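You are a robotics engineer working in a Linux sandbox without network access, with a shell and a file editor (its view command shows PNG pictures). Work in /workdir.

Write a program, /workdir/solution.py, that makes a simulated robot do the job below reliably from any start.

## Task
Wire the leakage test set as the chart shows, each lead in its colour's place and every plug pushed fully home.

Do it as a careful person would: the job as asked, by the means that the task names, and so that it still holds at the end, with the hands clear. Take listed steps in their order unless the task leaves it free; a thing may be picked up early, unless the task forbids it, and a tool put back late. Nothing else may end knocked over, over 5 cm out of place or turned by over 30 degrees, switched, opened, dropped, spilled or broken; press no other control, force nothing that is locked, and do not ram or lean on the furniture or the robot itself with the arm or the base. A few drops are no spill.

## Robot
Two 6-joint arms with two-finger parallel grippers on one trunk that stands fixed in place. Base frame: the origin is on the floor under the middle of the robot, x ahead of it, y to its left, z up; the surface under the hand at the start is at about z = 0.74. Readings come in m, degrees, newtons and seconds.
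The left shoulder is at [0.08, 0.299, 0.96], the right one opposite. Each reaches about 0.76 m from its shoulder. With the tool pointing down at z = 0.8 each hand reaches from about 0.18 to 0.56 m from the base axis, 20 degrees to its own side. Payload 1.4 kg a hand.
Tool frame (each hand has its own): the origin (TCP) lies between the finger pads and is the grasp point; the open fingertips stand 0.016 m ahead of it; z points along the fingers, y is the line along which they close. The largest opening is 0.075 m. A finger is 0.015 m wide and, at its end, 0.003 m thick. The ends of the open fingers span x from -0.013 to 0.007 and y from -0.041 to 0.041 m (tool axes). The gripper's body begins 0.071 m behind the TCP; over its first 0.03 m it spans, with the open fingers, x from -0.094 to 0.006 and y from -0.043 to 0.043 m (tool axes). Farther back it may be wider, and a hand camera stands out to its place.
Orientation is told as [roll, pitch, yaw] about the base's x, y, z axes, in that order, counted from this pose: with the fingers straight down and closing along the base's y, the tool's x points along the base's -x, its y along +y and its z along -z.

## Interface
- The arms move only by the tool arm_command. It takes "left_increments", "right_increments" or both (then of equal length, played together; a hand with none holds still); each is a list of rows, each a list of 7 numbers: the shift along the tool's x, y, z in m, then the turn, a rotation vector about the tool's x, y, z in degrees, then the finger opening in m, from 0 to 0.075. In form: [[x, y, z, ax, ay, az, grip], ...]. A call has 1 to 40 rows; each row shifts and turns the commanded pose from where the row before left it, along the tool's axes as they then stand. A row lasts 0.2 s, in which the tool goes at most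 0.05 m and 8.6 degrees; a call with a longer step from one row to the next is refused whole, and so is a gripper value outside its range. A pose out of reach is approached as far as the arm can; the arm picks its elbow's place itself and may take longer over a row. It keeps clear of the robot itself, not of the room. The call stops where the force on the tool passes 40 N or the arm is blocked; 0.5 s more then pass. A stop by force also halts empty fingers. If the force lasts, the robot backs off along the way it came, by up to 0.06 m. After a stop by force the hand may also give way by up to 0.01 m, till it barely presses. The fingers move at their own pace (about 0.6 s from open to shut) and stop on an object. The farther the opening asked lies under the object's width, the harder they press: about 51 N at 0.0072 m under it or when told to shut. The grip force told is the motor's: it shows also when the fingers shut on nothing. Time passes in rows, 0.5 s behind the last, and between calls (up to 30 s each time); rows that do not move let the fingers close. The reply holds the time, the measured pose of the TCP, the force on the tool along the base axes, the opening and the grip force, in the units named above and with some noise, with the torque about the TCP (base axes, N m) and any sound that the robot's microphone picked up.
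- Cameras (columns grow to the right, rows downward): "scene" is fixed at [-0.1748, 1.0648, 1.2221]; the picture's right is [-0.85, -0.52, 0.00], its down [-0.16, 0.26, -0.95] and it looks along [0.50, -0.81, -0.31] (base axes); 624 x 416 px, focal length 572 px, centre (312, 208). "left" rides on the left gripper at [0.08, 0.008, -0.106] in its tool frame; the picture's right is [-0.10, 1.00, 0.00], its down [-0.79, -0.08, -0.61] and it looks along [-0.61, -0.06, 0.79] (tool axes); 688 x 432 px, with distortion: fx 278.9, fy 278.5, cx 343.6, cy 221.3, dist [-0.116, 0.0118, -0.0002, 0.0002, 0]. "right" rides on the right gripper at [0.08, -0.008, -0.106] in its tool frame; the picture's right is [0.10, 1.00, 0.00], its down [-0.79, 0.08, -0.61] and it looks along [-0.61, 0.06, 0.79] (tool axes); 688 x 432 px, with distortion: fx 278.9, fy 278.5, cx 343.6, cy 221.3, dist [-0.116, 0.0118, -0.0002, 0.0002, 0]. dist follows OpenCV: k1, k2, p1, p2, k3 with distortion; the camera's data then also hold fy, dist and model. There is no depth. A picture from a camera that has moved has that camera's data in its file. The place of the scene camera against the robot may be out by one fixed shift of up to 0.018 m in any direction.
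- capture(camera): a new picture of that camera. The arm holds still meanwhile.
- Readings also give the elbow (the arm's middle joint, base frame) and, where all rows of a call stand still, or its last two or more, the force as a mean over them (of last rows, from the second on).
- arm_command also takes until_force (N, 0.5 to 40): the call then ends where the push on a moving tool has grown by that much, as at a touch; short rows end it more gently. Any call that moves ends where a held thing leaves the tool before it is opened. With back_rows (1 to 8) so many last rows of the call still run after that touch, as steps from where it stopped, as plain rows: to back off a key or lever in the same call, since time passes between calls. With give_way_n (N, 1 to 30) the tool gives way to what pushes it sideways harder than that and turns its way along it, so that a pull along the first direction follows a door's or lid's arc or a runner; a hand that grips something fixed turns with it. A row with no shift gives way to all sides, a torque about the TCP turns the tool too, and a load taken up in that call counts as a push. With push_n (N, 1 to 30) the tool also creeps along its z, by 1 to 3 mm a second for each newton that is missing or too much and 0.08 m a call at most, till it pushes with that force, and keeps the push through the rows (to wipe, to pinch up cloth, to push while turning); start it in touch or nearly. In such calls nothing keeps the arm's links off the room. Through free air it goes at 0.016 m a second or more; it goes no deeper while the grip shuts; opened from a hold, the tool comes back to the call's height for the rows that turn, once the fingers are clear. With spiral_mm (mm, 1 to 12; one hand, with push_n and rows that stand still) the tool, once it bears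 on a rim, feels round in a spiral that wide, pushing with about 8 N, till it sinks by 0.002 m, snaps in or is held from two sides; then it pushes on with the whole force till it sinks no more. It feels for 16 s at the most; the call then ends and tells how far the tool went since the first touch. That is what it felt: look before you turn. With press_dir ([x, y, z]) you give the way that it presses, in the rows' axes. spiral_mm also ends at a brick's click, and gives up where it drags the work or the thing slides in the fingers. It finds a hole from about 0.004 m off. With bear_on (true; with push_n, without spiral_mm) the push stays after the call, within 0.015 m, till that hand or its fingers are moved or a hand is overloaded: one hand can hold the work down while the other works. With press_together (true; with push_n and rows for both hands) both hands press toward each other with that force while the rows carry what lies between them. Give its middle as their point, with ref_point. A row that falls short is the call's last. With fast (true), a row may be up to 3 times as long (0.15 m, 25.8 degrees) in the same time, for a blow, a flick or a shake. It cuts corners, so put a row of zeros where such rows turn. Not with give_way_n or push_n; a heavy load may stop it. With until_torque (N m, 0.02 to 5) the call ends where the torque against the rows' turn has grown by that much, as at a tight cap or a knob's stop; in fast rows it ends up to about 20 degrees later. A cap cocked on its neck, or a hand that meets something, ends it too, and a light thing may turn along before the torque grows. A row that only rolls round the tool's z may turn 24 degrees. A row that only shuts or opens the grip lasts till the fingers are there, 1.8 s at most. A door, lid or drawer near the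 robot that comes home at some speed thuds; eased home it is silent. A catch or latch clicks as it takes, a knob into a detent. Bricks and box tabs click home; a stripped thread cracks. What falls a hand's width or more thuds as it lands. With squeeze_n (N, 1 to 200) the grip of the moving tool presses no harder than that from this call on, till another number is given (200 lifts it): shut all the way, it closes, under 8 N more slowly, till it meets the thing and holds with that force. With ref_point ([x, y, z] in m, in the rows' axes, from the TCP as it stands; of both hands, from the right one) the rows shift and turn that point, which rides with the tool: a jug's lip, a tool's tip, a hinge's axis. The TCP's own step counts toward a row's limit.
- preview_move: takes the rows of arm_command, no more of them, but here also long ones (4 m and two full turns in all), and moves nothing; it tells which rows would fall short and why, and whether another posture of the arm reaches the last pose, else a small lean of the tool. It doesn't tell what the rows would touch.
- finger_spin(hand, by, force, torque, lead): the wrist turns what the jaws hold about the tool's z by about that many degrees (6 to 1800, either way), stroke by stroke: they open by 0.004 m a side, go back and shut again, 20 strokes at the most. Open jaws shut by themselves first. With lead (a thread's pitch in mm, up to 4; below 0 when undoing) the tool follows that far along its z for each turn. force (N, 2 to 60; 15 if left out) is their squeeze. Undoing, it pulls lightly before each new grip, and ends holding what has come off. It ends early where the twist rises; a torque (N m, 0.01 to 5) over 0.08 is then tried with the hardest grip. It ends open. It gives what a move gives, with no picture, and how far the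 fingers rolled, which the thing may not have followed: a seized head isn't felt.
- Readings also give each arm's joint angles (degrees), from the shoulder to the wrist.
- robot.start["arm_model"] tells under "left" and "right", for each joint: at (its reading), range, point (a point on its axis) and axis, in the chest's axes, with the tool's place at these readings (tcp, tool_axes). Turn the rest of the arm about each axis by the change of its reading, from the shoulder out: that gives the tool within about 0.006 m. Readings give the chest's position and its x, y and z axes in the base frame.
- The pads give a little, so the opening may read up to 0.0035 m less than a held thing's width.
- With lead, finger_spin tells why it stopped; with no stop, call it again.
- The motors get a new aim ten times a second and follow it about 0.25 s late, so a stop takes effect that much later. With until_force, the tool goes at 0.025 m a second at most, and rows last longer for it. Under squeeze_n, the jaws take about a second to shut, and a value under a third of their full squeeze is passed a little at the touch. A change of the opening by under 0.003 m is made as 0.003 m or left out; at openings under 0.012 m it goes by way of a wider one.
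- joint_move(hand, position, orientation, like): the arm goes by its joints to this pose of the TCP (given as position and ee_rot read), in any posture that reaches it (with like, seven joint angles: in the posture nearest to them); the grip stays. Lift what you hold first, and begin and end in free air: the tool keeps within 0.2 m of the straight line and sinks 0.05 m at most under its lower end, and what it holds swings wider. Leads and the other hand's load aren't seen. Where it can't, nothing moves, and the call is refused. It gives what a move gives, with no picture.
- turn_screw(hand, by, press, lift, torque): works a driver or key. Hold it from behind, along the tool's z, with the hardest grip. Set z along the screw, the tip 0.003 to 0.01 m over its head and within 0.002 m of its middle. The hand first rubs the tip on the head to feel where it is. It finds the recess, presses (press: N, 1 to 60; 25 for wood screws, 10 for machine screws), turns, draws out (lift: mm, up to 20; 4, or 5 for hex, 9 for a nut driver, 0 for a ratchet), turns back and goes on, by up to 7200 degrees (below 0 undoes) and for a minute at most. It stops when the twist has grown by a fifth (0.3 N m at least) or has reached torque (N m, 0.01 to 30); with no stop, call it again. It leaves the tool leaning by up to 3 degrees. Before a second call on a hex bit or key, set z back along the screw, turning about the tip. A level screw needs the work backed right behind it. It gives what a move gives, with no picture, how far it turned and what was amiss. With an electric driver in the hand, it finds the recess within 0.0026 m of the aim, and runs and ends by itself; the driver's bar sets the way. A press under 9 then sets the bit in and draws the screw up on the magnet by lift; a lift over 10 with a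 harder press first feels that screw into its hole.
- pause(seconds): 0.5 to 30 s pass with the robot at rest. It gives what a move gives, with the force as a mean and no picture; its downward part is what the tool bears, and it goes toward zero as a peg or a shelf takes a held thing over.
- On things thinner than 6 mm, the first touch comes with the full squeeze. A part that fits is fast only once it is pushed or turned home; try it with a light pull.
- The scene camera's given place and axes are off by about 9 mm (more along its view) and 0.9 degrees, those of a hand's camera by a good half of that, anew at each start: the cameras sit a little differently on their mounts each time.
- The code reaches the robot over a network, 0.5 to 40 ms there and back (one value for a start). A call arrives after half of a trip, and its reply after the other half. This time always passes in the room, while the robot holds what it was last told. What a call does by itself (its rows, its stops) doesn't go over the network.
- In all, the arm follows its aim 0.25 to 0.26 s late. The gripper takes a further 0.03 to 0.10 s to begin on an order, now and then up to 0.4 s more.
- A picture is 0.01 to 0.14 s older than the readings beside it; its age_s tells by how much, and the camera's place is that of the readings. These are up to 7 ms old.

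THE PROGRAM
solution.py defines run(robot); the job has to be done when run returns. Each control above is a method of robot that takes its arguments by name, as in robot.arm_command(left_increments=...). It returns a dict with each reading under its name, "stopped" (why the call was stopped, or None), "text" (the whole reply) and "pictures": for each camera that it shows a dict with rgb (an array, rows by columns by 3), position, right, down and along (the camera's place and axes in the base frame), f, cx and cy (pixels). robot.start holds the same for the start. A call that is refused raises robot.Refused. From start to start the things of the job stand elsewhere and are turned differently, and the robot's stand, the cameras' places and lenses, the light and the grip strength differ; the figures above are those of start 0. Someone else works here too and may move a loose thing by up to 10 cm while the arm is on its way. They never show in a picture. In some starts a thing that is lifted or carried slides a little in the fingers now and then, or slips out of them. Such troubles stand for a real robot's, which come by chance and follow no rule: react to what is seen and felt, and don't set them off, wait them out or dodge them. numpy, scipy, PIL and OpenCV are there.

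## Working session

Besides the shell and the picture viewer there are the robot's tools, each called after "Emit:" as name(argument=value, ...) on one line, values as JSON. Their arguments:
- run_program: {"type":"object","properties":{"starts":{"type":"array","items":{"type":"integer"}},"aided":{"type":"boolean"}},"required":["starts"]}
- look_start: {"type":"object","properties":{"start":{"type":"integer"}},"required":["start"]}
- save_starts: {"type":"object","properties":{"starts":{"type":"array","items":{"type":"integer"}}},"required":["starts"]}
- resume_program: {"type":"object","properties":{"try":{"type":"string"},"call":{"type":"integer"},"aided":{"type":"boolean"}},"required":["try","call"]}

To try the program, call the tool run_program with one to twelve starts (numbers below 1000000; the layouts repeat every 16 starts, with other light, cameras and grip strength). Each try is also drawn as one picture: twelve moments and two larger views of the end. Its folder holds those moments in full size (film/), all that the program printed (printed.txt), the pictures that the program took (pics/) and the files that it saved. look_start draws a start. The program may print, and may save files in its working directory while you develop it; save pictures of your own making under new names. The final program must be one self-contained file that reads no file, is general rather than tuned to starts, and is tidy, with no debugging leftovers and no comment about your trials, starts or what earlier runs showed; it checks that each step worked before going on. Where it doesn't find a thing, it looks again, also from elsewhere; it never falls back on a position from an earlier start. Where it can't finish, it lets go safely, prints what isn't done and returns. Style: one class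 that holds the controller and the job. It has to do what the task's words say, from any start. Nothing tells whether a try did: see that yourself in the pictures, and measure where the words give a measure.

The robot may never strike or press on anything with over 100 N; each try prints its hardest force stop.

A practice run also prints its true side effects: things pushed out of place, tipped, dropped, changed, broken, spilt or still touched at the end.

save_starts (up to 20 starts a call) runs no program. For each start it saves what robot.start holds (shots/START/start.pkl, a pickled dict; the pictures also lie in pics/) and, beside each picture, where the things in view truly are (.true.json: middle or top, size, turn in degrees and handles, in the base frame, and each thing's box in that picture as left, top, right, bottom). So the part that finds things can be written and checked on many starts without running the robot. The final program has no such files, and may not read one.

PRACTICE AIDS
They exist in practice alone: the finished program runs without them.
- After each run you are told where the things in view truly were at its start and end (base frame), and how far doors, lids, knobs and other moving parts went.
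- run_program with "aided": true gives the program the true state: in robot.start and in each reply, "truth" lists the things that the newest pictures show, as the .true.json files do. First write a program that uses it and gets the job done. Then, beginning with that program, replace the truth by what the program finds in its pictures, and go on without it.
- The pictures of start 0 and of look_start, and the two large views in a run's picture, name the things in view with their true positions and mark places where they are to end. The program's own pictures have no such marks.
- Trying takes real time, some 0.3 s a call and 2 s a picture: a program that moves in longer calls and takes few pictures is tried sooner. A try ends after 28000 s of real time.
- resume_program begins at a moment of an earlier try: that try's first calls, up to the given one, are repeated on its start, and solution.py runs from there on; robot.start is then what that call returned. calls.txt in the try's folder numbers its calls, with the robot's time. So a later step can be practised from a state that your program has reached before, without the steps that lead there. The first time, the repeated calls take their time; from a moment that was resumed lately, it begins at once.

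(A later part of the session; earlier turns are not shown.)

```bash
cd /workdir; ls; wc -l src/*.py; cat src/0_head.py src/1_arm.py
```

```text
__pycache__
a1.py
a2.py
a3.py
a4.py
a5.py
a6.py
a7.py
an.py
ba.pkl
build.py
chk.py
dev.py
devlib.py
e1.py
e2.py
ed.py
ev.pkl
ev.py
final.py
full.py
hv.py
ih.pkl
ih.py
ihF.pkl
ihG.pkl
ihH.pkl
init.pkl
k1.py
k2.py
lay.py
lay2.py
lg.sh
mkih.py
mkih2.py
mont.py
off.py
pics
pn.py
pp.py
pred.pkl
pred0.pkl
pv.py
runs
sh.py
shots
sm.py
solution.py
src
src_014
src_015
src_018
src_020
src_021
start0
t1.py
t10.py
t11.py
t12.py
t13.py
t14.py
t15.py
t16.py
t17.py
t18.py
t19.py
t2.py
t20.py
t21.py
t22.py
t23.py
t24.py
t25.py
t26.py
t27.py
t28.py
t29.py
t3.py
t30.py
t4.py
t5.py
t6.py
t7.py
t8.py
t9.py
top.py
v
  182 src/0_head.py
  105 src/1_arm.py
  281 src/2_see.py
  209 src/3_plug.py
   92 src/4_move.py
  684 src/5_job.py
 1553 total
"""Wire the leakage test set as its chart shows.

All work is planned in the bench frame: its origin lies on the bench top under the middle of the
instruments' fronts, x points into the instruments, y to the left along them and z up.  Each hand's
camera finds this frame from the sockets and panels, which also calibrates the arm's readings.
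A plug's frame lies in the middle of its body, with x along the pin.  A hand's frame lies between
the lowest corners of its fingertips, with the tool's axes.  Poses are 4 x 4 matrices.
"""
import itertools
from types import SimpleNamespace

import cv2
import numpy as np
from scipy.spatial.transform import Rotation

HANDS = ("left", "right")
SIDE = {"left": 1, "right": -1}
JOINTS = [0, 1, 3, 4, 5, 6]
FINGERS_DOWN = np.diag([-1.0, 1.0, -1.0])

# The test set (m): sockets from left to right, panels as (middle, half width).
SOCKET_Y = np.array([205.5, 165.5, 105.5, 65.5, 10.5, -29.5, -69.5, -125.5, -165.5, -205.5]) / 1000
SOCKET_Z, SOCKET_RADIUS = 0.040, 0.00785
PANELS = np.array([[185.5, 47.0], [85.5, 41.6], [-29.5, 62.2], [-165.5, 62.1]]) / 1000
PANEL_TOP = 0.072

# A plug (m): half its body, the rounding of its edges, its dim rim in pictures, its pin and its strain relief.
BODY, ROUNDING, RIM = np.array([0.016, 0.007, 0.007]), 0.002, 0.0003
PIN_TIP, PIN_RADIUS = 0.033, 0.002
PIN_LENGTH = PIN_TIP - BODY[0]
RELIEF_END, RELIEF_RADII = -0.028, (0.0045, 0.0024)

# The leads' hues, as log(R/G) and log(B/G) less those of the bench top.
HUES = {"black": (0.17, -0.08), "red": (1.20, -0.18), "green": (-0.70, -0.62), "yellow": (0.30, -1.15),
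        "blue": (-0.35, 0.57)}

# One half of the loop in which a plugged lead hangs, as x and the y from its middle, and the room to leave it (m).
LOOP, LOOP_ROOM = ((-0.15, 0.047), (-0.19, 0.015)), 0.02

# The chart's inks, as shares of its white.
INKS = {"black": (0.25, 0.25, 0.25), "red": (0.75, 0.25, 0.25), "green": (0.25, 0.62, 0.35),
        "blue": (0.25, 0.40, 0.80), "yellow": (0.95, 0.78, 0.28)}

# How far a plug may be from where it is expected (m, radians): on the bench, on a cable, in a socket.
LYING = (0.01, 0.01, 0.0006, 0.03, 0.03, 0.3)
PROPPED = (0.01, 0.005, 0.005, 0.4, 0.15, 0.3)
SEATED = (0.005, 0.0005, 0.0003, 0.05, 0.015, 0.03)

# The stiffness of the arms' joints (N m per radian), and the lean of the fingers on a plug (degrees).
STIFFNESS = np.array([250.0, 300.0, 200.0, 14.0, 12.0, 8.0])
LEAST_BEND = 22  # degrees that an elbow stays from being straight
TILT = 28
FLEX = 0.00025  # m per N that the readings run ahead of a pushing hand

# The left hand's poses (x, y, z, yaw, tilt) to find the test set (base frame), then to calibrate and to read
# the chart (bench frame).  The right hand searches and calibrates in their mirror images.
SEARCH_POSES = ((0.30, 0.05, 0.98, 0, 32), (0.28, 0.15, 1.0, 0, 30), (0.28, -0.05, 1.0, 0, 30),
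                (0.34, 0.1, 0.94, 0, 38), (0.26, 0.0, 0.92, 0, 30))
SURVEY_POSES = ((-0.12, 0.00, 0.17, 0, 30), (-0.10, -0.08, 0.10, 15, 30), (-0.17, -0.03, 0.13, 0, 0),
                (-0.17, 0.08, 0.09, 30, 12), (-0.09, 0.16, 0.10, -20, 30), (-0.19, 0.12, 0.08, -35, 10),
                (-0.08, 0.06, 0.08, 0, 25), (-0.20, 0.03, 0.10, 0, 30))
CHART_POSES = ((-0.04, 0.03, 0.26, 0, 58), (0.0, 0.08, 0.27, 0, 56), (-0.1, 0.0, 0.26, 0, 60),
               (-0.06, 0.12, 0.3, 0, 55))

# Where the pin is aimed, in turn, as long as it misses its hole (mm from the hole's middle).
AIMS = ((0, 0, 0), (0, 0, 0), (0, 0, 2), (0, 0, -2), (0, -1.5, 0), (0, 1.5, 0))

# The pushes on a plug, in turn: force (N), pitch and yaw (degrees).  A lead that pulls by SNAG (N) is caught.
PUSHES = [(force, 0, 0) for force in (0, 4, 7, 10, 12, 14, 16, 18)] + [
    (force, size * pitch, size * yaw) for force, size in ((18, 2), (19, 4), (21, 2))
    for pitch, yaw in ((-1, 0), (1, 0), (0, 1), (0, -1))] + [(21, 0, 0)]
SNAG = 16
HARDEST_PUSH = 25  # N, as read
SLACK = 0.28  # m that a lead's plugs can be apart without a pull
TRUNK = (0.16, 0, 0.85)  # the upper front edge of the robot's stand
HOME = 0.0008  # m that a plug may seem to stand out; twice that once it has been pushed again

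# The fingertips in the tool frame, and the corners of a finger from its tip (y outward).
FINGERTIPS = np.array([0.007, 0.0, 0.016])
FINGER = np.array([[0, 0, 0], [0, 2, 0], [-12, 0, 0], [-12, 2, 0], [0, 24, -56], [0, 26, -72], [0, 2, -72],
                   [-75, 2, -68], [-75, 26, -68]]) / 1000
GRIPPER = np.array(list(itertools.product((-0.1, 0.003), (-0.048, 0.048), (-0.1, -0.068))))
OPEN = 0.075
OUT_OF_REACH = "out of reach"


def pose(position=(0, 0, 0), turn=(0, 0, 0)):
    """The pose with this position and this rotation vector (radians)."""
    result = np.eye(4)
    result[:3, :3] = cv2.Rodrigues(np.array(turn, float))[0]
    result[:3, 3] = position
    return result


def twist(transform):
    """Position and rotation vector of a pose, as six numbers."""
    return np.r_[transform[:3, 3], Rotation.from_matrix(transform[:3, :3]).as_rotvec()]


def inverse(transform):
    return np.linalg.inv(transform)


def apply(transform, points):
    return np.asarray(points) @ transform[:3, :3].T + transform[:3, 3]


def unit(vectors):
    return vectors / np.linalg.norm(vectors, axis=-1, keepdims=True)


def distance(first, second):
    """How far the origins of two poses are apart."""
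    return np.linalg.norm(first[:3, 3] - second[:3, 3])


def heading(transform):
    """The direction of a pose's x axis on the bench (radians)."""
    return np.arctan2(transform[1, 0], transform[0, 0])


def facing(hand):
    """The direction on the bench in which a hand faces (radians)."""
    return np.arctan2(-hand[0, 1], hand[1, 1])


def hand_pose(position, yaw, tilt):
    """A hand whose fingers lean forward by tilt and which faces along yaw (degrees)."""
    result = pose(position, (0, 0, np.radians(yaw))) @ pose(turn=(0, -np.radians(tilt), 0))
    result[:3, :3] = result[:3, :3] @ FINGERS_DOWN
    return result


def lying(x, y, yaw=0.0):
    """The pose of a plug that lies flat on the bench (yaw in radians)."""
    return pose((x, y, BODY[2]), (0, 0, yaw))


def lattice(*axes):
    """All points whose coordinates are taken from these lists."""
    return np.array(list(itertools.product(*axes)), float)


def sample(image, pixels):
    """The image's values at an array of (column, row) places."""
    flat = pixels.reshape(-1, 2).astype(np.float32)
    padded = np.r_[flat, np.zeros((1024 - len(flat) % 1024, 2), np.float32)].reshape(-1, 1024, 2)
    values = cv2.remap(image, padded, None, cv2.INTER_LINEAR, borderMode=cv2.BORDER_REPLICATE)
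    return values.reshape(padded.size // 2, -1)[:len(flat)].reshape(pixels.shape[:-1] + image.shape[2:])


def ramp(values, low, high):
    return np.clip((values - low) / (high - low), 0, 1)


class LeakageSetWiring:
    """Controller and job: finds the test set, reads the chart and plugs the five leads in."""

    class Stuck(Exception):
        """A step did not work; the text tells which."""

    def __init__(self, robot):
        self.robot = robot
        self.reading = robot.start
        self.arm = robot.start["arm_model"]
        self.chest = np.array(robot.start["chest position"])
        self.grip = {hand: OPEN for hand in HANDS}
        self.mount = {hand: inverse(self.tool_reading(hand)) @ self.camera_reading(robot.start["pictures"][hand])
                      for hand in HANDS}
        self.fingertips = {hand: inverse(self.mount[hand]) @ pose(FINGERTIPS) for hand in HANDS}
        self.errors = self.expected_errors()[0]
        self.sightings = []
        self.bench_colour = {}
        self.chart = None
        self.plugged = {}
        self.checked = set()
        self.loose = {colour: [] for colour in HUES}
        self.order = list(HUES)
        self.mistaken = []
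        self.ways_tried, self.hands_failed, self.setbacks = [], [], 0
        self.working = HANDS[0]

    # ---------------------------------------------------------------- the arms and their errors

    def tool_reading(self, hand):
        result = pose(self.reading[hand + "_position"])
        angles = self.reading[hand + "_ee_rot"]
        result[:3, :3] = Rotation.from_euler("xyz", angles, degrees=True).as_matrix() @ FINGERS_DOWN
        return result

    def joint_reading(self, hand):
        return np.array(self.reading[hand + "_joint angles"])[JOINTS]

    def force(self, hand):
        return np.linalg.norm(self.reading[hand + "_ft_force"])

    def gap(self, hand):
        return self.reading[hand + "_finger_gap"]

    @staticmethod
    def camera_reading(picture):
        result = pose(picture["position"])
        result[:3, :3] = Rotation.from_matrix(np.c_[picture["right"], picture["down"], picture["along"]]).as_matrix()
        return result

    @staticmethod
    def expected_errors():
        """Mean and spread of the unknowns: the bench's place (x, y, z, yaw), then for each arm six
        joint offsets, three compliances (per N m of gravity) and the shift and turn of its camera."""
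        mean = np.r_[np.zeros(6), np.radians([0.03, 0.06, 0.45]), np.zeros(6)]
        spread = np.r_[np.radians([0.5, 0.5, 0.6, 2.5, 2.5, 2.5, 0.05, 0.08, 0.25]), [0.005] * 3, [0.01] * 3]
        return np.r_[0.5, 0.0, 0.74, 0.0, mean, mean], np.r_[0.3, 0.3, 0.01, 0.05, spread, spread]

    @staticmethod
    def turn_about(axis, point, angle):
        result = pose(turn=axis * angle)
        result[:3, 3] = point - result[:3, :3] @ point
        return result

    def posture(self, hand, joints):
        """Axes, gravity torques and tool pose of an arm at these joint angles, in the base frame."""
        model, moved, axes, points = self.arm[hand], pose(self.chest), [], []
        for index, angle in zip(JOINTS, joints):
            axes.append(moved[:3, :3] @ unit(np.array(model["axis"][index])))
            points.append(apply(moved, model["point"][index]))
            moved = self.turn_about(axes[-1], points[-1], np.radians(angle - model["at"][index])) @ moved
        tool = pose(model["tcp"])
        tool[:3, :3] = Rotation.from_matrix(np.array(model["tool_axes"]).T).as_matrix()
        tool, axes, points = moved @ tool, np.array(axes), np.array(points)
        masses = np.array([points[2], points[3], 0.6 * points[5] + 0.4 * tool[:3, 3]])
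        weights = 9.81 * np.array([[0, 0, 0], [1.5, 1, 1], [0, 1, 1], [0, 0, 1], [0, 0, 1], [0, 0, 1]])
        levers = weights @ masses - weights.sum(1)[:, None] * points
        torques = (np.cross(levers, [0, 0, -1]) * axes).sum(1)
        return SimpleNamespace(joints=joints, axes=axes, points=points, torques=torques, tool=tool)

    def corrections(self, hand, posture, errors=None):
        """The poses (before, after) that turn a camera's reading into its true pose on the bench."""
        errors = self.errors if errors is None else errors
        own = errors[4:19] if hand == "left" else errors[19:]
        angles = own[:6] + np.r_[0, own[6:9], own[8], 0] * posture.torques
        before = inverse(pose(errors[:3], (0, 0, errors[3])))
        for axis, point, angle in zip(posture.axes, posture.points, angles):
            before = before @ self.turn_about(axis, point, angle)
        return before, pose(own[9:12], own[12:])

    def where(self, hand):
        """The hand's true pose on the bench."""
        before, after = self.corrections(hand, self.posture(hand, self.joint_reading(hand)))
        return before @ self.tool_reading(hand) @ self.mount[hand] @ after @ self.fingertips[hand]

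    def aim_for(self, hand, target):
        """The tool reading that puts the hand at a pose, and the degrees that the joints have to spare."""
        limits = np.array(self.arm[hand]["range"])[JOINTS]
        limits[2, 0] = LEAST_BEND
        posture = self.posture(hand, np.array([0.0, 25.0, 100.0, 40.0, 90.0, 0.0]))
        for _ in range(25):
            before, after = self.corrections(hand, posture)
            aim = inverse(before) @ target @ inverse(self.mount[hand] @ after @ self.fingertips[hand])
            miss = np.r_[aim[:3, 3] - posture.tool[:3, 3], twist(aim @ inverse(posture.tool))[3:]]
            if np.abs(miss).max() < 2e-4:
                return aim, min((posture.joints - limits[:, 0]).min(), (limits[:, 1] - posture.joints).min())
            jacobian = np.c_[np.cross(posture.axes, posture.tool[:3, 3] - posture.points), posture.axes].T
            step = np.degrees(np.linalg.solve(jacobian.T @ jacobian + 1e-5 * np.eye(6), jacobian.T @ miss))
            posture = self.posture(hand, posture.joints + step * min(1, 25 / np.abs(step).max()))
        return aim, -90.0

    def calibrate(self):
        """Fit the bench's place and the arms' errors to all sightings of the instruments."""
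        mean, spread = self.expected_errors()
        nudges = np.diag(spread * 1e-3)

        def misses(errors, sighting):
            before, after = self.corrections(sighting.hand, sighting.posture, errors)
            return sighting.weight @ twist(before @ sighting.read @ after @ sighting.inverse)

        for _ in range(4):
            normal, gradient = np.diag(spread ** -2), (self.errors - mean) / spread ** 2
            for sighting in self.sightings:
                miss = misses(self.errors, sighting)
                jacobian = np.zeros((6, len(mean)))
                for i in np.r_[0:4, 4:19] if sighting.hand == "left" else np.r_[0:4, 19:34]:
                    jacobian[:, i] = (misses(self.errors + nudges[i], sighting) - miss) / nudges[i, i]
                trust = 1 / max(1, np.linalg.norm(miss) / 3)
                normal += trust * jacobian.T @ jacobian
                gradient += trust * jacobian.T @ miss
            self.errors = self.errors - np.linalg.solve(normal, gradient)
```

```bash
cd /workdir; cat src/5_job.py
```

```text
    # ---------------------------------------------------------------- finding the way

    def use(self, hand):
        """Make room for this hand."""
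        if self.working != hand:
            self.park(self.working)
        self.working = hand

    def travel(self, hand, target, height=0.1, step=0.03, **options):
        """Go to a pose by way of a height at which the fingers pass over plugs and cables."""
        start = self.where(hand)
        way = [pose((0, 0, max(0, height - end[2, 3]))) @ end for end in (start, target)]
        if np.linalg.norm(twist(inverse(start) @ target)[3:]) > 2.2:
            way.insert(1, hand_pose((way[0][:3, 3] + way[1][:3, 3]) / 2, 0, TILT))
        return self.move(hand, *way, target, step=step, **options)

    def shift(self, hand, *steps, **options):
        """Move the hand by these steps along the bench's axes, each counted from where it is now."""
        return self.move(hand, *[pose(step) @ self.where(hand) for step in steps], step=0.012, **options)

    def as_seen(self, view, target):
        """The pose to ask for so that the hand truly gets to the target, going by its last picture."""
        return self.where(view.hand) @ inverse(self.hand_in(view)) @ target

    def spare(self, hand, target):
        """The degrees that the joints have to spare at a pose and a little beyond and above it."""
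        return min(self.aim_for(hand, pose(shift) @ target)[1] for shift in ((0.012, 0, 0), (0, 0, 0.06)))

    def clearance(self, target, gap):
        """How far a hand at this pose stays from the instruments, the plugs in them and the robot's stand."""
        camera = lattice((0.05, 0.1), (-0.032, 0.032), (-0.15, -0.1))
        parts = [GRIPPER, camera] + [(FINGER + [0, gap / 2, 0]) * [1, side, 1] for side in (-1, 1)]
        points = apply(target, np.vstack([np.linspace(first, second, 12) for part in parts
                                          for first, second in itertools.combinations(part, 2)]))
        boxes = [((0, -0.236, -1), (0.2, 0.236, 0.075)), ((0.03, -0.236, -1), (0.2, -0.1, 0.11)),
                 ((-1, -1, -1), self.on_bench(pose(TRUNK))[:3, 3] + [0, 1, 0])]
        boxes += [((-0.038, y - 0.007, -1), (0, y + 0.007, 0.047)) for y in SOCKET_Y[list(self.plugged)]]
        return min(np.maximum(low - points, points - high).max(1).min() for low, high in boxes)

    def reaches(self, hand, target):
        return self.spare(hand, target) > 5 and self.clearance(target, 0.026) > 0.001

    def middle(self):
        """The y on the bench that lies straight ahead of the robot."""
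        return self.on_bench(pose((0.4, 0, 0)))[1, 3]

    def overview(self, y, ahead=0.0):
        """Two pictures from above of the bench around this y."""
        hand = self.working
        if SIDE[hand] * (y - self.middle()) < -0.06:
            hand = HANDS[1 - HANDS.index(hand)]
        self.use(hand)
        self.grip[hand] = OPEN
        views = []
        for x, aside in ((-0.2, -0.035), (-0.13, 0.035)):
            targets = [hand_pose((x + ahead, y + aside, 0.15), 0, tilt) for tilt in (3, 12, 24)]
            self.travel(hand, max(targets, key=lambda target: min(self.aim_for(hand, target)[1], 3)), step=0.04)
            views.append(self.look(hand))
        return views

    def clutter(self, views, points, but=None):
        """How much the leads, but for one, cover these places (0 to 1)."""
        total = weight = 0
        for view in views:
            pixels = self.pixels(view, points)
            shown = sample(self.clear_mask(view), pixels)
            leads = np.max([self.likeness(view, colour) for colour in HUES if colour != but], 0)
            if but:
                leads = leads * (1 - cv2.dilate(self.likeness(view, but), np.ones((3, 3))))
            total, weight = total + shown * sample(leads, pixels), weight + shown
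        return (total + 0.01) / (weight + 0.1)

    # ---------------------------------------------------------------- taking a plug and putting it down

    @staticmethod
    def hold_on(plug, turn=0, tilt=TILT, back=0.0):
        """The hand's pose on a resting plug, turned against it by some degrees or set back onto its cable,
        and the plug's pose in that hand once the fingers have squared it up."""
        pads = pose(apply(plug, [-0.007, 0, 0]), (0, 0, heading(plug) + np.radians(turn)))
        pads = pads @ pose(turn=(0, -np.arcsin(plug[2, 0]) * np.cos(np.radians(turn)), 0))
        grasp = pose(-back * plug[:3, 0] - [0, 0, min(back / 10, 0.0035)]) @ pads
        grasp = grasp @ hand_pose((-0.006, 0, -0.0025), 0, tilt)
        return grasp, inverse(grasp) @ pads @ pose(turn=(0, 0, np.pi * (abs(turn) > 90))) @ pose((0.007, 0, 0))

    def holds_plug(self, hand):
        return abs(self.gap(hand) - 2 * BODY[1] + 0.0008) < 0.002

    def rise_in_hand(self, view, held):
        """How far the plug has risen between the pads by the edges in the picture, or None if it has pivoted."""
        expected, logs = self.hand_in(view) @ held, np.log(view.rgb + 10)
        down, across = np.gradient(logs, axis=(0, 1))
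        ridges = (2 * logs - np.roll(logs, 2, 0) - np.roll(logs, -2, 0)).mean(2)
        rises = np.arange(-0.012, 0.0061, 0.00025)
        rear_edge = np.linspace([-0.0154, -0.005, 0.0064], [-0.0154, 0.005, 0.0064], 7)

        def strength(image, points):
            values = sample(image, self.pixels(view, points + rises[:, None, None] * expected[:3, 2]))
            values = np.linalg.norm(values, axis=2) if values.ndim == 3 else values
            return (values / (np.abs(values) + 0.15)).mean(1)

        outline, whole = {}, {}
        for pivot in range(-48, 4, 3):
            plug = expected @ pose(turn=(0, np.radians(pivot), 0))
            points, normals, kinds = self.plug_outline(apply(inverse(plug), view.pose[:3, 3]))
            ends = [points[(kinds == 0) & (np.abs(normals[:, 1]) < 0.75) & (end * points[:, 0] > 0)] for end in (-1, 1)]
            outline[pivot] = sum(strength(down, apply(plug, end)) for end in ends)
            outline[pivot] += 0.5 * strength(across, apply(plug, points[kinds == 1]))
            whole[pivot] = (outline[pivot] + strength(ridges, apply(plug, rear_edge))).max()
        print("   slide %.1f %.2f" % (rises[outline[0].argmax()] * 1e3 - 0.3, max(whole[p] for p in whole if p < -6) - max(whole[-3], whole[0], whole[3])))
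        if max(whole[pivot] for pivot in whole if pivot < -6) > max(whole[-3], whole[0], whole[3]) + 0.5:
            return None
        return rises[outline[0].argmax()] - RIM

    def see_held(self, view, held):
        """The plug's pose in the hand as the picture shows it, or None if it has slid too far or is gone."""
        rise = self.rise_in_hand(view, held)
        if rise is None or abs(rise) > 0.005 or not self.holds_plug(view.hand):
            return None
        return held @ pose((0, 0, rise * (0.5 if abs(rise) < 0.002 else 1)))

    def held_alone(self, view, colour, held):
        """Whether the held plug is of this colour and no other cable runs over it between the fingers."""
        top, rear = (self.pixels(view, apply(self.hand_in(view) @ held, face)) for face in (
            lattice(np.linspace(-0.011, 0.011, 9), np.linspace(-0.004, 0.004, 11), [BODY[2]]),
            lattice([-BODY[0]], (-0.0055, -0.004, 0.004, 0.0055), np.linspace(-0.005, 0.005, 5))))
        edges = np.linalg.norm(sample(np.dstack(np.gradient(np.log(view.rgb + 10), axis=(0, 1))), top), axis=1)
        own = colour == "black" or sample(self.likeness(view, colour), rear).mean() > 0.25
        print("   hidden %.2f %.2f %.2f" % (1 - sample(self.open_to(view, colour), top).mean(), (edges > 0.15).mean(), sample(self.likeness(view, colour), rear).mean() + (colour == "black")))
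        return own and sample(self.open_to(view, colour), top).mean() > 0.85 and (edges > 0.15).mean() < 0.35

    def way_in(self, views, colour, grasp, tried):
        """Where the shut fingers can come down beside or on a plug without landing on another cable,
        as a shift from the grasp in its own level axes."""
        level = lying(*grasp[:2, 3], facing(grasp))
        column = lattice(np.linspace(-0.003, 0.013, 6), np.linspace(-0.007, 0.007, 8), (0.009, 0.018, 0.027))
        shifts = lattice((0, -0.016, 0.014), (0, -0.008, 0.008, -0.016, 0.016), [0])
        cost = self.clutter(views, apply(level, shifts[:, None] + column), colour).mean(1)
        cost += 2 * np.linalg.norm(shifts, axis=1) + [0.3 * tried.count(index) for index in range(len(shifts))]
        print("   way", cost.round(2))
        tried.append(cost.argmin())
        return level[:3, :3] @ shifts[cost.argmin()]

    def close_look(self, hand, plug, style):
        """Look at a plug from beside and from behind; returns the pictures and its pose, or None for that."""
        hover = pose((0, 0, 0.05)) @ self.hold_on(plug.pose, **style)[0]
        sides = [pose((0, 0, 0.03)) @ hover @ pose((0, aside, 0)) for aside in (-0.055, 0.055)]
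        room = [min(self.spare(hand, side), 15) + min(1000 * self.clearance(side, 0.03), 15) for side in sides]
        self.travel(hand, sides[np.argmax(room)])
        views = [self.look(hand)]
        self.move(hand, pose((0, 0, 0.02)) @ hover, hover)
        if distance(self.where(hand), hover) > 0.02:
            self.hands_failed.append(hand)
            raise self.Stuck("the %s hand does not get to a %s plug" % (hand, plug.colour))
        views.append(self.look(hand))
        flat = lying(*plug.pose[:2, 3], heading(plug.pose))
        flat, share = self.fit_plug(views[1:], plug.colour, flat, LYING, (8, 5, 3, 2))
        self.note("flat", plug.colour, flat, share)
        poses = [self.resting(views, plug.colour, guess, (6, 4, 3, 2)) for guess in (flat, plug.pose)]
        if poses[0] is flat and share > 0.7:
            poses = [flat]
        scores = [self.plug_score(views, plug.colour, seen) for seen in poses]
        self.note("hover", plug.colour, poses[np.argmax(scores)], max(scores))
        return views, poses[np.argmax(scores)] if max(scores) > 0.25 else None

    def pick(self, hand, plug, style):
        """Shut the fingers on a plug or its cable; returns the plug's pose in the hand, or None.  The fingers
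        come down shut and open only just above the plug, so that they part any cables that hang over it."""
        self.use(hand)
        self.grip[hand] = opening = 0.024 + 0.0003 * min(abs(style["turn"]), 180 - abs(style["turn"]))
        views, seen = self.close_look(hand, plug, style)
        if seen is None:
            self.mistaken.append(plug)
            return None
        plug.pose = seen
        grasp, held = self.hold_on(seen, **style)
        if self.spare(hand, grasp) < -LEAST_BEND / 2:
            self.hands_failed += [hand] * 2
            return None
        aside = self.way_in(views, plug.colour, grasp, self.ways_tried)
        grasp = self.as_seen(views[1], grasp)
        self.set_grip(hand, 0.0)
        above = pose((0, 0, 0.02)) @ grasp
        self.move(hand, pose(aside + [0, 0, 0.025]) @ above, pose(aside + [0, 0, 0.001]) @ above, step=0.008)
        if aside.any():
            self.settle(hand, pose(aside) @ above, 0.002)
            self.move(hand, above, step=0.005)
        self.settle(hand, above, 0.0015)
        for narrower, aside in ((0, 0), (0.005, 0), (0, 0.0035), (0, -0.0035)):
            target = grasp @ pose((0, aside, 0))
            self.set_grip(hand, opening - narrower)
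            if not self.move(hand, pose((0, 0, 0.001)) @ target, step=0.005, until_force=SNAG):
                self.settle(hand, target, 0.0013)
            if self.where(hand)[2, 3] < grasp[2, 3] + 0.004:
                self.set_grip(hand, 0.0)
                break
            self.move(hand, above, step=0.005)
            self.settle(hand, above, 0.0015)
        if self.grip[hand] > 0 or self.gap(hand) < (0.001 if style["back"] else 0.007):
            self.note("shut", plug.colour, seen, 0)
            self.setbacks += 1
            self.hands_failed.append(hand)
            self.let_go(hand)
            return None
        if style["back"]:
            return held
        view = self.look(hand)
        off = twist(inverse(self.hand_in(view) @ held) @ self.hold_on(seen)[0] @ self.hold_on(seen)[1])
        held = held @ pose(np.clip(off[:3], -0.004, 0.004) * [1, 0, 1], off[3:] * [0, 1, 0])
        self.note("shut", plug.colour, self.hand_in(view) @ held, self.hand_in(view)[2, 3])
        return held

    def lift(self, hand, colour, held):
        """Raise the plug a little; returns whether it comes freely and alone."""
        back = -0.01 * (self.where(hand) @ held)[:3, 0]
        if not self.holds_plug(hand) or self.shift(hand, back + [0, 0, 0.006], back + [0, 0, 0.04], until_force=SNAG):
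            return False
        view = self.look(hand)
        self.note("lifted", colour, self.hand_in(view) @ held, 0)
        rise = self.rise_in_hand(view, held) if held[1, 1] > 0 else None
        return self.holds_plug(hand) and (rise is None or self.held_alone(view, colour, held @ pose((0, 0, rise))))

    def anchor(self, plug):
        """Where the other end of a plug's lead is."""
        ends = [self.seat(socket) for socket in self.sockets_of(plug.colour) if socket in self.plugged]
        return (ends + [twin.pose for twin in self.loose[plug.colour] if twin is not plug] + [plug.pose])[0][:2, 3]

    def carry(self, hand, held, goal, anchor):
        """Take the held plug to a pose in an arc as high as its lead allows, whose other end is at the
        anchor.  The cable thus comes out from under others and is laid over them.  Returns whether it got there."""
        start, end = self.where(hand), goal @ inverse(held)
        swing = facing(end) - facing(start)
        way = []
        for share in np.linspace(0, 1, 7):
            step = pose(turn=(0, 0, share * swing)) @ start
            step[:3, 3] = start[:3, 3] + share * (end[:3, 3] - start[:3, 3])
            step[0, 3] = min(step[0, 3], -0.085)
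            step[2, 3] = np.clip(np.sqrt(max(0, SLACK ** 2 - np.sum((step[:2, 3] - anchor) ** 2))), 0.075, 0.18)
            while step[2, 3] > 0.095 and self.aim_for(hand, step)[1] < 3:
                step[2, 3] -= 0.02
            way.append(step)
        stopped = self.move(hand, *way, pose((0, 0, 0.03)) @ end, end, step=0.02, until_force=SNAG)
        return not stopped and self.holds_plug(hand)

    def let_go(self, hand):
        """Open the fingers a little and raise them, opening wider once they are above the cables."""
        self.set_grip(hand, 0.024)
        self.shift(hand, (-0.002, 0, 0.015))
        self.grip[hand] = 0.05
        self.shift(hand, (-0.002, 0, 0.01), (-0.006, 0, 0.045))

    def overhang(self, colours, places):
        """How far these places lie within the loops of such leads when plugged in (below 0: outside them)."""
        depths = [np.full(len(places), -1.0)]
        for colour in colours:
            left, right = SOCKET_Y[self.sockets_of(colour)]
< truncated lines 257-390 >
...s(depth - 0.0025) > 0.002:
                held = held @ pose((np.clip(0.0025 - depth, -0.005, 0.005), 0, 0))
            self.shift(hand, (-0.018 - max(0, depth), 0, 0))
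            if not self.holds_plug(hand):
                return True
        return False

    def hand_for(self, socket):
        """The hand to work at a socket: the one in use if it reaches well."""
        spare = {hand: self.spare(hand, self.at_socket(socket)) for hand in HANDS}
        return self.working if spare[self.working] > 20 else max(spare, key=spare.get)

    def look_at(self, socket, aside=0.0):
        """A picture of a socket and its neighbours from close above."""
        hand = self.hand_for(socket)
        self.use(hand)
        self.grip[hand] = 0.024
        self.travel(hand, pose((-0.01, aside, 0.06)) @ self.at_socket(socket))
        return self.look(hand)

    def standing_out(self, view, socket):
        """How far the plug in this socket is from home, or None if the picture shows none there."""
        fits = []
        for start in (0, -0.004, -0.008, -0.012):
            guess = pose((start, 0, 0)) @ self.seat(socket)
            plug, share = self.fit_plug([view], self.chart[socket], guess, SEATED, (3, 2, 2), in_hand=True)
            fits.append((share, self.seat(socket)[0, 3] - plug[0, 3]))
        print("   out", socket, np.round(fits, 4).tolist())
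        share, out = max(fits)
        return out if share > 0.47 else None

    def push_home(self, view, socket, out):
        """Take hold of a plug that stands out of its socket and push it in."""
        hand, held = view.hand, self.hold_on(lying(0, 0))[1]
        grasp = self.as_seen(view, pose((-out, 0, 0)) @ self.at_socket(socket))
        self.move(hand, pose((0, 0, 0.02)) @ grasp, step=0.01)
        self.settle(hand, pose((0, 0, 0.02)) @ grasp, 0.0015)
        self.move(hand, grasp, step=0.005)
        self.settle(hand, grasp, (0.0015, 0.0007, 0.0015))
        self.set_grip(hand, 0.0)
        if self.holds_plug(hand):
            self.press(hand, held, out - PIN_LENGTH)
        self.let_go(hand)

    def secure(self, socket):
        """See that the plug in this socket is fully home, or strike it off the list if it has come out."""
        out, allowed = None, HOME
        for aside in (0.0, 0.025, -0.025, 0.0):
            view = self.look_at(socket, aside)
            out = self.standing_out(view, socket)
            self.note("in", self.chart[socket], self.seat(socket), 0)
            if out is not None:
                if out < allowed:
                    return True
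                self.push_home(view, socket, out)
                allowed = 2 * HOME
        if out is None:
            del self.plugged[socket]
        return False

    def inspect(self):
        """Look at all plugs once more and note the sockets in which they are fully home."""
        self.checked = set()
        groups = [(0, 1), (2, 3), (4, 5, 6), (7, 8, 9)]
        for group in groups if self.working == "left" else groups[::-1]:
            view = self.look_at(group[1], SOCKET_Y[list(group)].mean() - SOCKET_Y[group[1]])
            for socket in group:
                out = self.standing_out(view, socket)
                if out is not None:
                    self.plugged[socket] = self.chart[socket]
                if socket in self.plugged and (out is not None and out < HOME or self.secure(socket)):
                    self.checked.add(socket)

    # ---------------------------------------------------------------- the job

    def read_chart(self):
        for hand in (self.working, *HANDS):
            self.use(hand)
            readings = []
            for x, y, z, yaw, tilt in CHART_POSES:
                target = hand_pose((x, y, z), yaw, tilt)
                if self.spare(hand, target) > 5:
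                    self.travel(hand, target, step=0.04)
                    readings.append(self.chart_colours(self.snap(hand)))
                    if readings[-1] and readings.count(readings[-1]) == 2:
                        return readings[-1]
        raise self.Stuck("the chart cannot be read")

    def sockets_of(self, colour):
        return [socket for socket in range(10) if self.chart[socket] == colour]

    def open_sockets(self, colour):
        return [socket for socket in self.sockets_of(colour) if socket not in self.plugged]

    def locate(self, colour):
        """Find the loose plugs of a lead, first where they were last seen, then all along the bench.
        Returns them and the pictures that show them."""
        wanted, best, shown = len(self.open_sockets(colour)), [], []
        places = []
        if self.loose[colour]:
            x, y = np.mean([plug.pose[:2, 3] for plug in self.loose[colour]], 0)
            places = [(np.clip(x + 0.12, -0.07, 0.03), y)]
        for x, y in places + [(0, SOCKET_Y[self.sockets_of(colour)].mean()), (0.03, 0.17), (-0.05, 0.09), (0.03, 0),
                              (-0.05, -0.09), (0.03, -0.17), (-0.06, 0.2), (-0.06, -0.2)]:
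            views = self.overview(y, x)
            plugs = self.find_plugs(views, colour)
            for plug in plugs:
                plug.score *= 0.6 ** sum(distance(plug.pose, other.pose) < 0.012 for other in self.mistaken)
                plug.score *= 0.5 if abs(plug.pose[1, 3]) > 0.275 else 1
                plug.score *= apply(plug.pose, [[PIN_TIP, 0, 0], [RELIEF_END, 0, 0]])[:, 0].max() < 0.008
            plugs = self.distinct(plugs)[:wanted]
            for plug in plugs:  # dev
                self.note("found", colour, plug.pose, plug.score)
            if plugs and (not best or plugs[0].score > best[0].score):
                best, shown = plugs, views
            if best and best[0].score > 0.42:
                break
        if not best:
            raise self.Stuck("no loose %s plug is to be seen" % colour)
        self.loose[colour] = [plug for plug in best if plug.score > min(0.42, 0.7 * best[0].score)]
        return self.loose[colour], shown

    @staticmethod
    def pair_up(plugs, sockets):
        """Which plug goes into which socket next: the plug on the sockets' side, and into the farther
        socket unless that drags the other plug along."""
        side = np.sign(SOCKET_Y[sockets].mean() - np.mean([plug.pose[1, 3] for plug in plugs]))
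        plugs = sorted(plugs, key=lambda plug: -side * plug.pose[1, 3])
        sockets = sorted(sockets, key=lambda socket: -side * SOCKET_Y[socket])
        drags = abs(SOCKET_Y[sockets[0]] - plugs[-1].pose[1, 3]) > 0.34
        return plugs[0], sockets[-1 if drags else 0]

    def choose_grasp(self, plug, socket=None):
        """The hand and the style in which to take a plug, and whether it can go straight to this socket.
        A plug that the fingers cannot get at, or that has given trouble, is taken by its cable."""
        backs = (0.0, 0.02, 0.035, 0.05) if self.setbacks < 2 else (0.02, 0.035, 0.05, 0.0)
        self.setbacks = self.setbacks if self.setbacks < 2 else 0
        spare_there = {hand: 0 if socket is None else self.spare(hand, self.at_socket(socket)) for hand in HANDS}
        for back in backs:
            options = []
            for hand, turn, tilt in itertools.product(HANDS, (0, 15, -15, 30, -30, 180), (TILT, 14, 0)):
                grasp, *tipped = (self.hold_on(plug.pose, turn, tilt + more, back)[0] for more in (0, -6, 10))
                spare = min(self.spare(hand, grasp), *(self.aim_for(hand, other)[1] for other in tipped))
                if spare > 4 and self.clearance(grasp, 0.026) > 0.001:
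                    direct = turn != 180 and tilt == TILT and not back and spare_there[hand] > 8
                    spare = min(spare, spare_there[hand] if direct else 30, 30)
                    worth = 100 * direct - min(abs(turn), 40) + 0.2 * tilt + 0.5 * spare
                    worth += 3 * (hand == self.working) - 30 * self.hands_failed.count(hand) ** 2
                    options.append((worth, hand, dict(turn=turn, tilt=tilt, back=back), direct))
            if options:
                return max(options, key=lambda option: option[0])[1:]
        raise self.Stuck("a %s plug lies out of reach" % plug.colour)

    def advance(self, colour):
        """Take one of a lead's loose plugs into its socket, or at least to a better place."""
        plugs, views = self.locate(colour)
        plug, socket = self.pair_up(plugs, self.open_sockets(colour))
        hand, style, direct = self.choose_grasp(plug, socket)
        print(colour, socket, hand, style["turn"], "%d%s" % (style["tilt"], "/CABLE" * (style["back"] > 0)), direct)  # dev
        self.use(hand)
        if not direct:
            views = views + self.overview(self.middle(), -0.05)
        held = self.pick(hand, plug, style)
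        if held is None:
            return
        if style["back"]:
            self.draw_out(views, hand, held, plug, socket)
        elif self.lift(hand, colour, held):
            self.ways_tried, self.hands_failed, self.setbacks = [], [], 0
            self.deliver(views, hand, held, plug, socket, direct)
        else:
            self.setbacks += 2
            if self.gap(hand) > 0.007:
                self.shift(hand, (0, 0, (plug.pose @ inverse(held) - self.where(hand))[2, 3] + 0.003), until_force=SNAG)
            self.let_go(hand)
        if socket not in self.plugged:  # dev
            self.note("laid", colour, plug.pose, 0)

    def draw_out(self, views, hand, held, plug, socket):
        """Pull a plug backward into the open by its cable."""
        back = -plug.pose[:2, 0]
        self.shift(hand, (0.02 * min(0, back[0]), 0.02 * back[1], 0.003), until_force=SNAG)
        near = plug.pose[:2, 3] + 0.06 * back
        plug.pose = self.free_spot(views, hand, held, plug, near, self.hand_for(socket), plug.colour)
        self.slide_to(hand, held, plug.pose)

    def deliver(self, views, hand, held, plug, socket, direct):
        """Put the lifted plug into its socket or, failing that, down where it can be taken well."""
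        anchor = self.anchor(plug)
        if direct and self.insert(hand, socket, held, anchor):
            self.plugged[socket] = plug.colour
            self.loose[plug.colour] = [twin for twin in self.loose[plug.colour] if twin is not plug]
            self.let_go(hand)
            self.secure(socket)
        elif self.gap(hand) > 0.007:
            plug.pose = self.free_spot(views, hand, held, plug, (-0.12, SOCKET_Y[socket]), self.hand_for(socket))
            if not direct:
                self.carry(hand, held, pose((0, 0, 0.03)) @ plug.pose, anchor)
            self.lay_down(hand, held, plug.pose)
        else:
            self.let_go(hand)

    def clear_away(self, colour, order):
        """Slide this lead's plugs out of the space over which the leads before it in this order will hang."""
        for _ in range(3):
            plugs, views = self.locate(colour)
            for plug in self.covered(plugs, order):
                hand, style, _ = self.choose_grasp(plug)
                held = self.hold_on(plug.pose, **style)[1]
                spot = self.free_spot(views, hand, held, plug, plug.pose[:2, 3], hand, colour)
                if distance(spot, plug.pose) > 0.02:
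                    break
            else:
                return
            print(colour, None, hand, style["turn"], "%d%s" % (style["tilt"], "/CABLE" * (style["back"] > 0)), False)  # dev
            held = self.pick(hand, plug, style)
            if held is not None:
                self.ways_tried, self.hands_failed, self.setbacks = [], [], 0
                plug.pose = spot
                self.slide_to(hand, held, spot)
                self.note("laid", colour, plug.pose, 0)
            if not self.covered(plugs, order):
                return

    def make_room(self, colour):
        """Clear the plugs of later leads out of the space over which this lead will hang."""
        order = self.order[self.order.index(colour):]
        views = self.overview(SOCKET_Y[self.sockets_of(colour)].mean())
        for other in order[:0:-1]:
            plugs = self.distinct(self.find_plugs(views, other), 0.42)[:2]
            if self.covered(plugs, [colour, other]):
                self.loose[other] = plugs
                self.clear_away(other, order)

    def plug_in(self, colour):
        """Plug in what is loose of this lead."""
        for _ in range(7):
            if self.open_sockets(colour):
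                self.advance(colour)

    def attempt(self, step, *arguments):
        """Run one step of the job; if it gets stuck, tell why and put down what the hand holds."""
        try:
            return step(*arguments)
        except (self.Stuck, self.robot.Refused, np.linalg.LinAlgError) as reason:
            print("A step did not work:", reason)
        hand = self.working
        if self.grip[hand] == 0 and self.holds_plug(hand):
            here = self.where(hand)
            self.lay_down(hand, self.hold_on(lying(0, 0))[1], lying(min(here[0, 3], -0.09), here[1, 3], facing(here)))
        return None

    def prepare(self):
        """Calibrate both hands, read the chart, find the leads and choose their order."""
        self.errors, self.sightings = self.expected_errors()[0], []
        for hand in ("right", "left"):
            self.use(hand)
            self.survey(hand)
        self.chart = self.read_chart()
        found = {colour: [] for colour in HUES}
        for y in (0.13, -0.13):
            views = self.overview(y)
            for colour in HUES:
                found[colour] += self.find_plugs(views, colour)
        for colour in HUES:
            self.loose[colour] = self.distinct(found[colour], 0.42)[:2]
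        plugs = sum(self.loose.values(), [])
        self.order = list(min(itertools.permutations(HUES),
                              key=lambda order: len(self.covered(plugs, order)) + 1.5 * (order != tuple(HUES))))

    def wire(self):
        """Plug the leads in and check them, in up to four rounds."""
        for turn in range(4):
            for colour in self.order:
                if turn == 0 and colour != self.order[-1]:
                    self.attempt(self.make_room, colour)
                self.attempt(self.plug_in, colour)
            self.attempt(self.inspect)
            if len(self.checked) == len(SOCKET_Y):
                break

    def do_job(self):
        """Do the whole job, take the hands clear and tell what is not done."""
        for _ in range(2):
            if self.chart is None:
                self.attempt(self.prepare)
        if self.chart:
            self.wire()
        self.attempt(self.park, self.working)
        if self.chart is None:
            print("Not done: no lead is plugged in, as the test set or its chart could not be made out.")
            return
        for socket, colour in enumerate(self.chart):
            if socket not in self.checked:
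                print("Not done: no %s plug was seen fully home in socket %d from the left." % (colour, socket + 1))
```

```bash
cd /workdir; sed -n 250,395p src/5_job.py
```

```text
        self.shift(hand, (-0.002, 0, 0.01), (-0.006, 0, 0.045))

    def overhang(self, colours, places):
        """How far these places lie within the loops of such leads when plugged in (below 0: outside them)."""
        depths = [np.full(len(places), -1.0)]
        for colour in colours:
            left, right = SOCKET_Y[self.sockets_of(colour)]
            halves = [[(0, end), (-0.06, end)] + [(x, (left + right) / 2 + side * y) for x, y in LOOP]
                      for end, side in ((left, 1), (right, -1))]
            loop = np.float32(halves[0] + halves[1][::-1])
            depths.append([cv2.pointPolygonTest(loop, (float(place[0]), float(place[1])), True) for place in places])
        return np.max(depths, 0)

    def covered(self, plugs, order):
        """Those of these plugs over which other leads come to hang if the leads are plugged in this order."""
        return [plug for plug in plugs
                if self.overhang(order[:order.index(plug.colour)], [plug.pose[:, 3]])[0] > -LOOP_ROOM]

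    def free_spot(self, views, hand, held, plug, near, taker, but=None):
        """A pose for a plug on the bench near this place: clear of the leads (but for one) and of their loops,
        on its own side of its twin, turned as its cable comes, and in reach of this hand and of the taker."""
        anchor, front = self.anchor(plug), self.on_bench(pose(TRUNK))[0, 3] + 0.16
        spots = lattice(np.arange(max(front, -0.22), -0.065, 0.01), np.arange(-0.22, 0.241, 0.01))
        yaws = np.clip(3 * (spots[:, 1] - anchor[1]), -0.5, 0.5)
        patch = lattice(np.arange(-0.033, 0.037, 0.003), np.arange(-0.018, 0.019, 0.003), (-0.004, 0.018))
        patches = np.array([apply(lying(*spot, yaw), patch) for spot, yaw in zip(spots, yaws)])
        hanging = set(self.order[:self.order.index(plug.colour)] + list(self.plugged.values())) - {plug.colour}
        cost = self.clutter(views, patches, but).mean(1) + 0.6 * np.linalg.norm(spots - near, axis=1)
        cost += 4 * np.maximum(0, self.overhang(hanging, spots) + 1.5 * LOOP_ROOM)
        cost += 10 * np.maximum(0, np.linalg.norm(spots - anchor, axis=1) + 0.02 - SLACK)
        cost += sum(10 * np.maximum(0, SIDE[arm] * (self.middle() - spots[:, 1]) - 0.21) for arm in (hand, taker))
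        if len(self.loose[plug.colour]) > 1:
            cost += 6 * np.maximum(0, 0.03 - np.sign(plug.pose[1, 3] - anchor[1]) * (spots[:, 1] - anchor[1]))
        for turned in (False, True):
            for index in np.argsort(cost)[:80]:
                for share in (0.25, 0.5, 0.75, 1) if turned else (0, -0.8):
                    spot = lying(*spots[index], share * heading(plug.pose) if turned else (1 - share) * yaws[index])
                    if self.reaches(hand, spot @ inverse(held)) and (
                            turned or self.reaches(taker, self.hold_on(spot)[0])):
                        return spot
        return lying(*plug.pose[:2, 3], heading(plug.pose))

    def slide_to(self, hand, held, spot):
        """Slide the held plug to this pose on the bench, as far as its lead lets it come, and let go."""
        target = spot @ inverse(held)
        if not self.travel(hand, pose((0, 0, 0.002)) @ target, 0.008, 0.01, until_force=SNAG):
            self.settle(hand, target, (0.008, 0.008, 0.004), force=5)
        self.let_go(hand)

    def lay_down(self, hand, held, spot):
        """Put the held plug on the bench, from behind so that its cable trails it."""
        behind = pose((0, 0, 0.006)) @ spot @ pose((-0.025, 0, 0)) @ inverse(held)
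        if self.travel(hand, behind, 0.06, 0.015, until_force=SNAG) not in (None, OUT_OF_REACH):
            here = self.where(hand)
            self.shift(hand, (min(0, -0.07 - here[0, 3]), 0, 0.01 - here[2, 3]), until_force=SNAG)
            self.let_go(hand)
        else:
            self.slide_to(hand, held, spot)

    # ---------------------------------------------------------------- plugging in

    def at_socket(self, socket):
        return self.seat(socket) @ inverse(self.hold_on(lying(0, 0))[1])

    def line_up(self, hand, socket, held, offset):
        """Bring the pin's tip just before its socket; returns the plug's pose in the hand and the gap that
        is left, or None for both if the plug has slid too far."""
        target = pose(offset - [PIN_LENGTH + 0.004, 0, 0]) @ self.seat(socket)
        for tries in range(6):
            view = self.look(hand)
            seen = self.see_held(view, held)
            if seen is None:
                return None, None
            self.note("near", self.chart[socket], self.hand_in(view) @ seen, 0)
            miss = apply(self.hand_in(view) @ seen, [PIN_TIP, 0, 0]) - [0, SOCKET_Y[socket], SOCKET_Z] - offset
            if tries == 5 or tries and np.linalg.norm(miss[1:]) < 0.0009:
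                return seen, -miss[0]
            aim = self.as_seen(view, target @ inverse(seen))
            self.move(hand, aim, step=0.008)
            self.settle(hand, aim, (0.0015, 0.0005, 0.0005))

    def press(self, hand, held, gap):
        """Push the held plug straight in, ever harder, and rock it where it sticks.  The soft joints are
        wound up so that their force acts along the pin.  Returns how deep the pin got, whether it went
        into the hole and whether it snapped home."""
        start, origin = self.posture(hand, self.joint_reading(hand)), self.where(hand)
        bench = pose(turn=(0, 0, self.errors[3]))[:3, :3]
        tip = start.tool[:3, 3] + bench @ (apply(origin @ held, [PIN_TIP, 0, 0]) - apply(origin, -FINGERTIPS))
        jacobian = np.c_[np.cross(start.axes, tip - start.points), start.axes].T
        command, aside = start.tool, np.array([0.0, 0.0, -1.5])

        def lean(travel, force, pitch=0, yaw=0):
            nonlocal command
            joints = np.linalg.solve(jacobian, np.r_[bench[:, 0] * travel, bench @ np.radians([0, pitch, yaw])])
            joints += jacobian[:3].T @ bench @ (aside * min(1, force / 8) + [force, 0, 0]) / STIFFNESS
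            aim = self.posture(hand, start.joints + np.degrees(joints)).tool
            stopped = self.play(hand, self.rows_between(hand, command, aim, 0.012) + self.still(hand, 3))
            command = self.posture(hand, self.joint_reading(hand)).tool if stopped else aim
            return stopped

        depth, depths, most, entered, snapped = max(0.002, -gap), {}, HARDEST_PUSH, False, False
        log = []  # dev
        for force, pitch, yaw in PUSHES:
            push = min(force, most)
            stopped = lean(gap + depth + FLEX * push, push, pitch, yaw)
            depths[force] = self.where(hand)[0, 3] - origin[0, 3] - gap - FLEX * push
            log.append("%d/%d/%d:%.1f(%.0f,%.0f,%.0f)" % (force, pitch, yaw, depths[force] * 1e3, *self.reading[hand + "_ft_force"]))  # dev
            if snapped or stopped and not entered:
                break
            felt = bench.T @ self.reading[hand + "_ft_force"]
            if stopped:
                most = push - 3
            elif not (pitch or yaw):
                most = min(most, max(push, push + HARDEST_PUSH + felt[0]))
            depth = depths[force] if force else depth
            snapped = "snap" in str(self.reading.get("heard"))
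            entered = entered or force == 12 and (depth > 0.011 or depth - depths[4] > 0.003)
            if force >= 12 and not (entered or snapped):
                break
            if force >= 7:
                aside[1:] += 0.4 * felt[1:]
        print("   press", *log, snapped)
        if entered or snapped:
            lean(gap + depth, 1.5)
        else:
            lean(gap + depth - 0.002, 0)
        return depth, entered, snapped

    def insert(self, hand, socket, held, anchor):
        """Take the held plug to its socket and push it in; returns whether it was left there."""
        before = pose((-PIN_LENGTH - 0.018, 0, 0)) @ self.seat(socket)
        if not self.carry(hand, held, before, anchor):
            return False
        for offset in np.array(AIMS) / 1000:
            seen, gap = self.line_up(hand, socket, held, offset)
            if seen is None:
                return False
            depth, entered, snapped = self.press(hand, seen, gap)
            if snapped or entered and self.see_held(self.look(hand), seen) is not None:
                return True
            if not entered and abs(depth - 0.0025) > 0.002:
                held = held @ pose((np.clip(0.0025 - depth, -0.005, 0.005), 0, 0))
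            self.shift(hand, (-0.018 - max(0, depth), 0, 0))
            if not self.holds_plug(hand):
                return True
        return False
```

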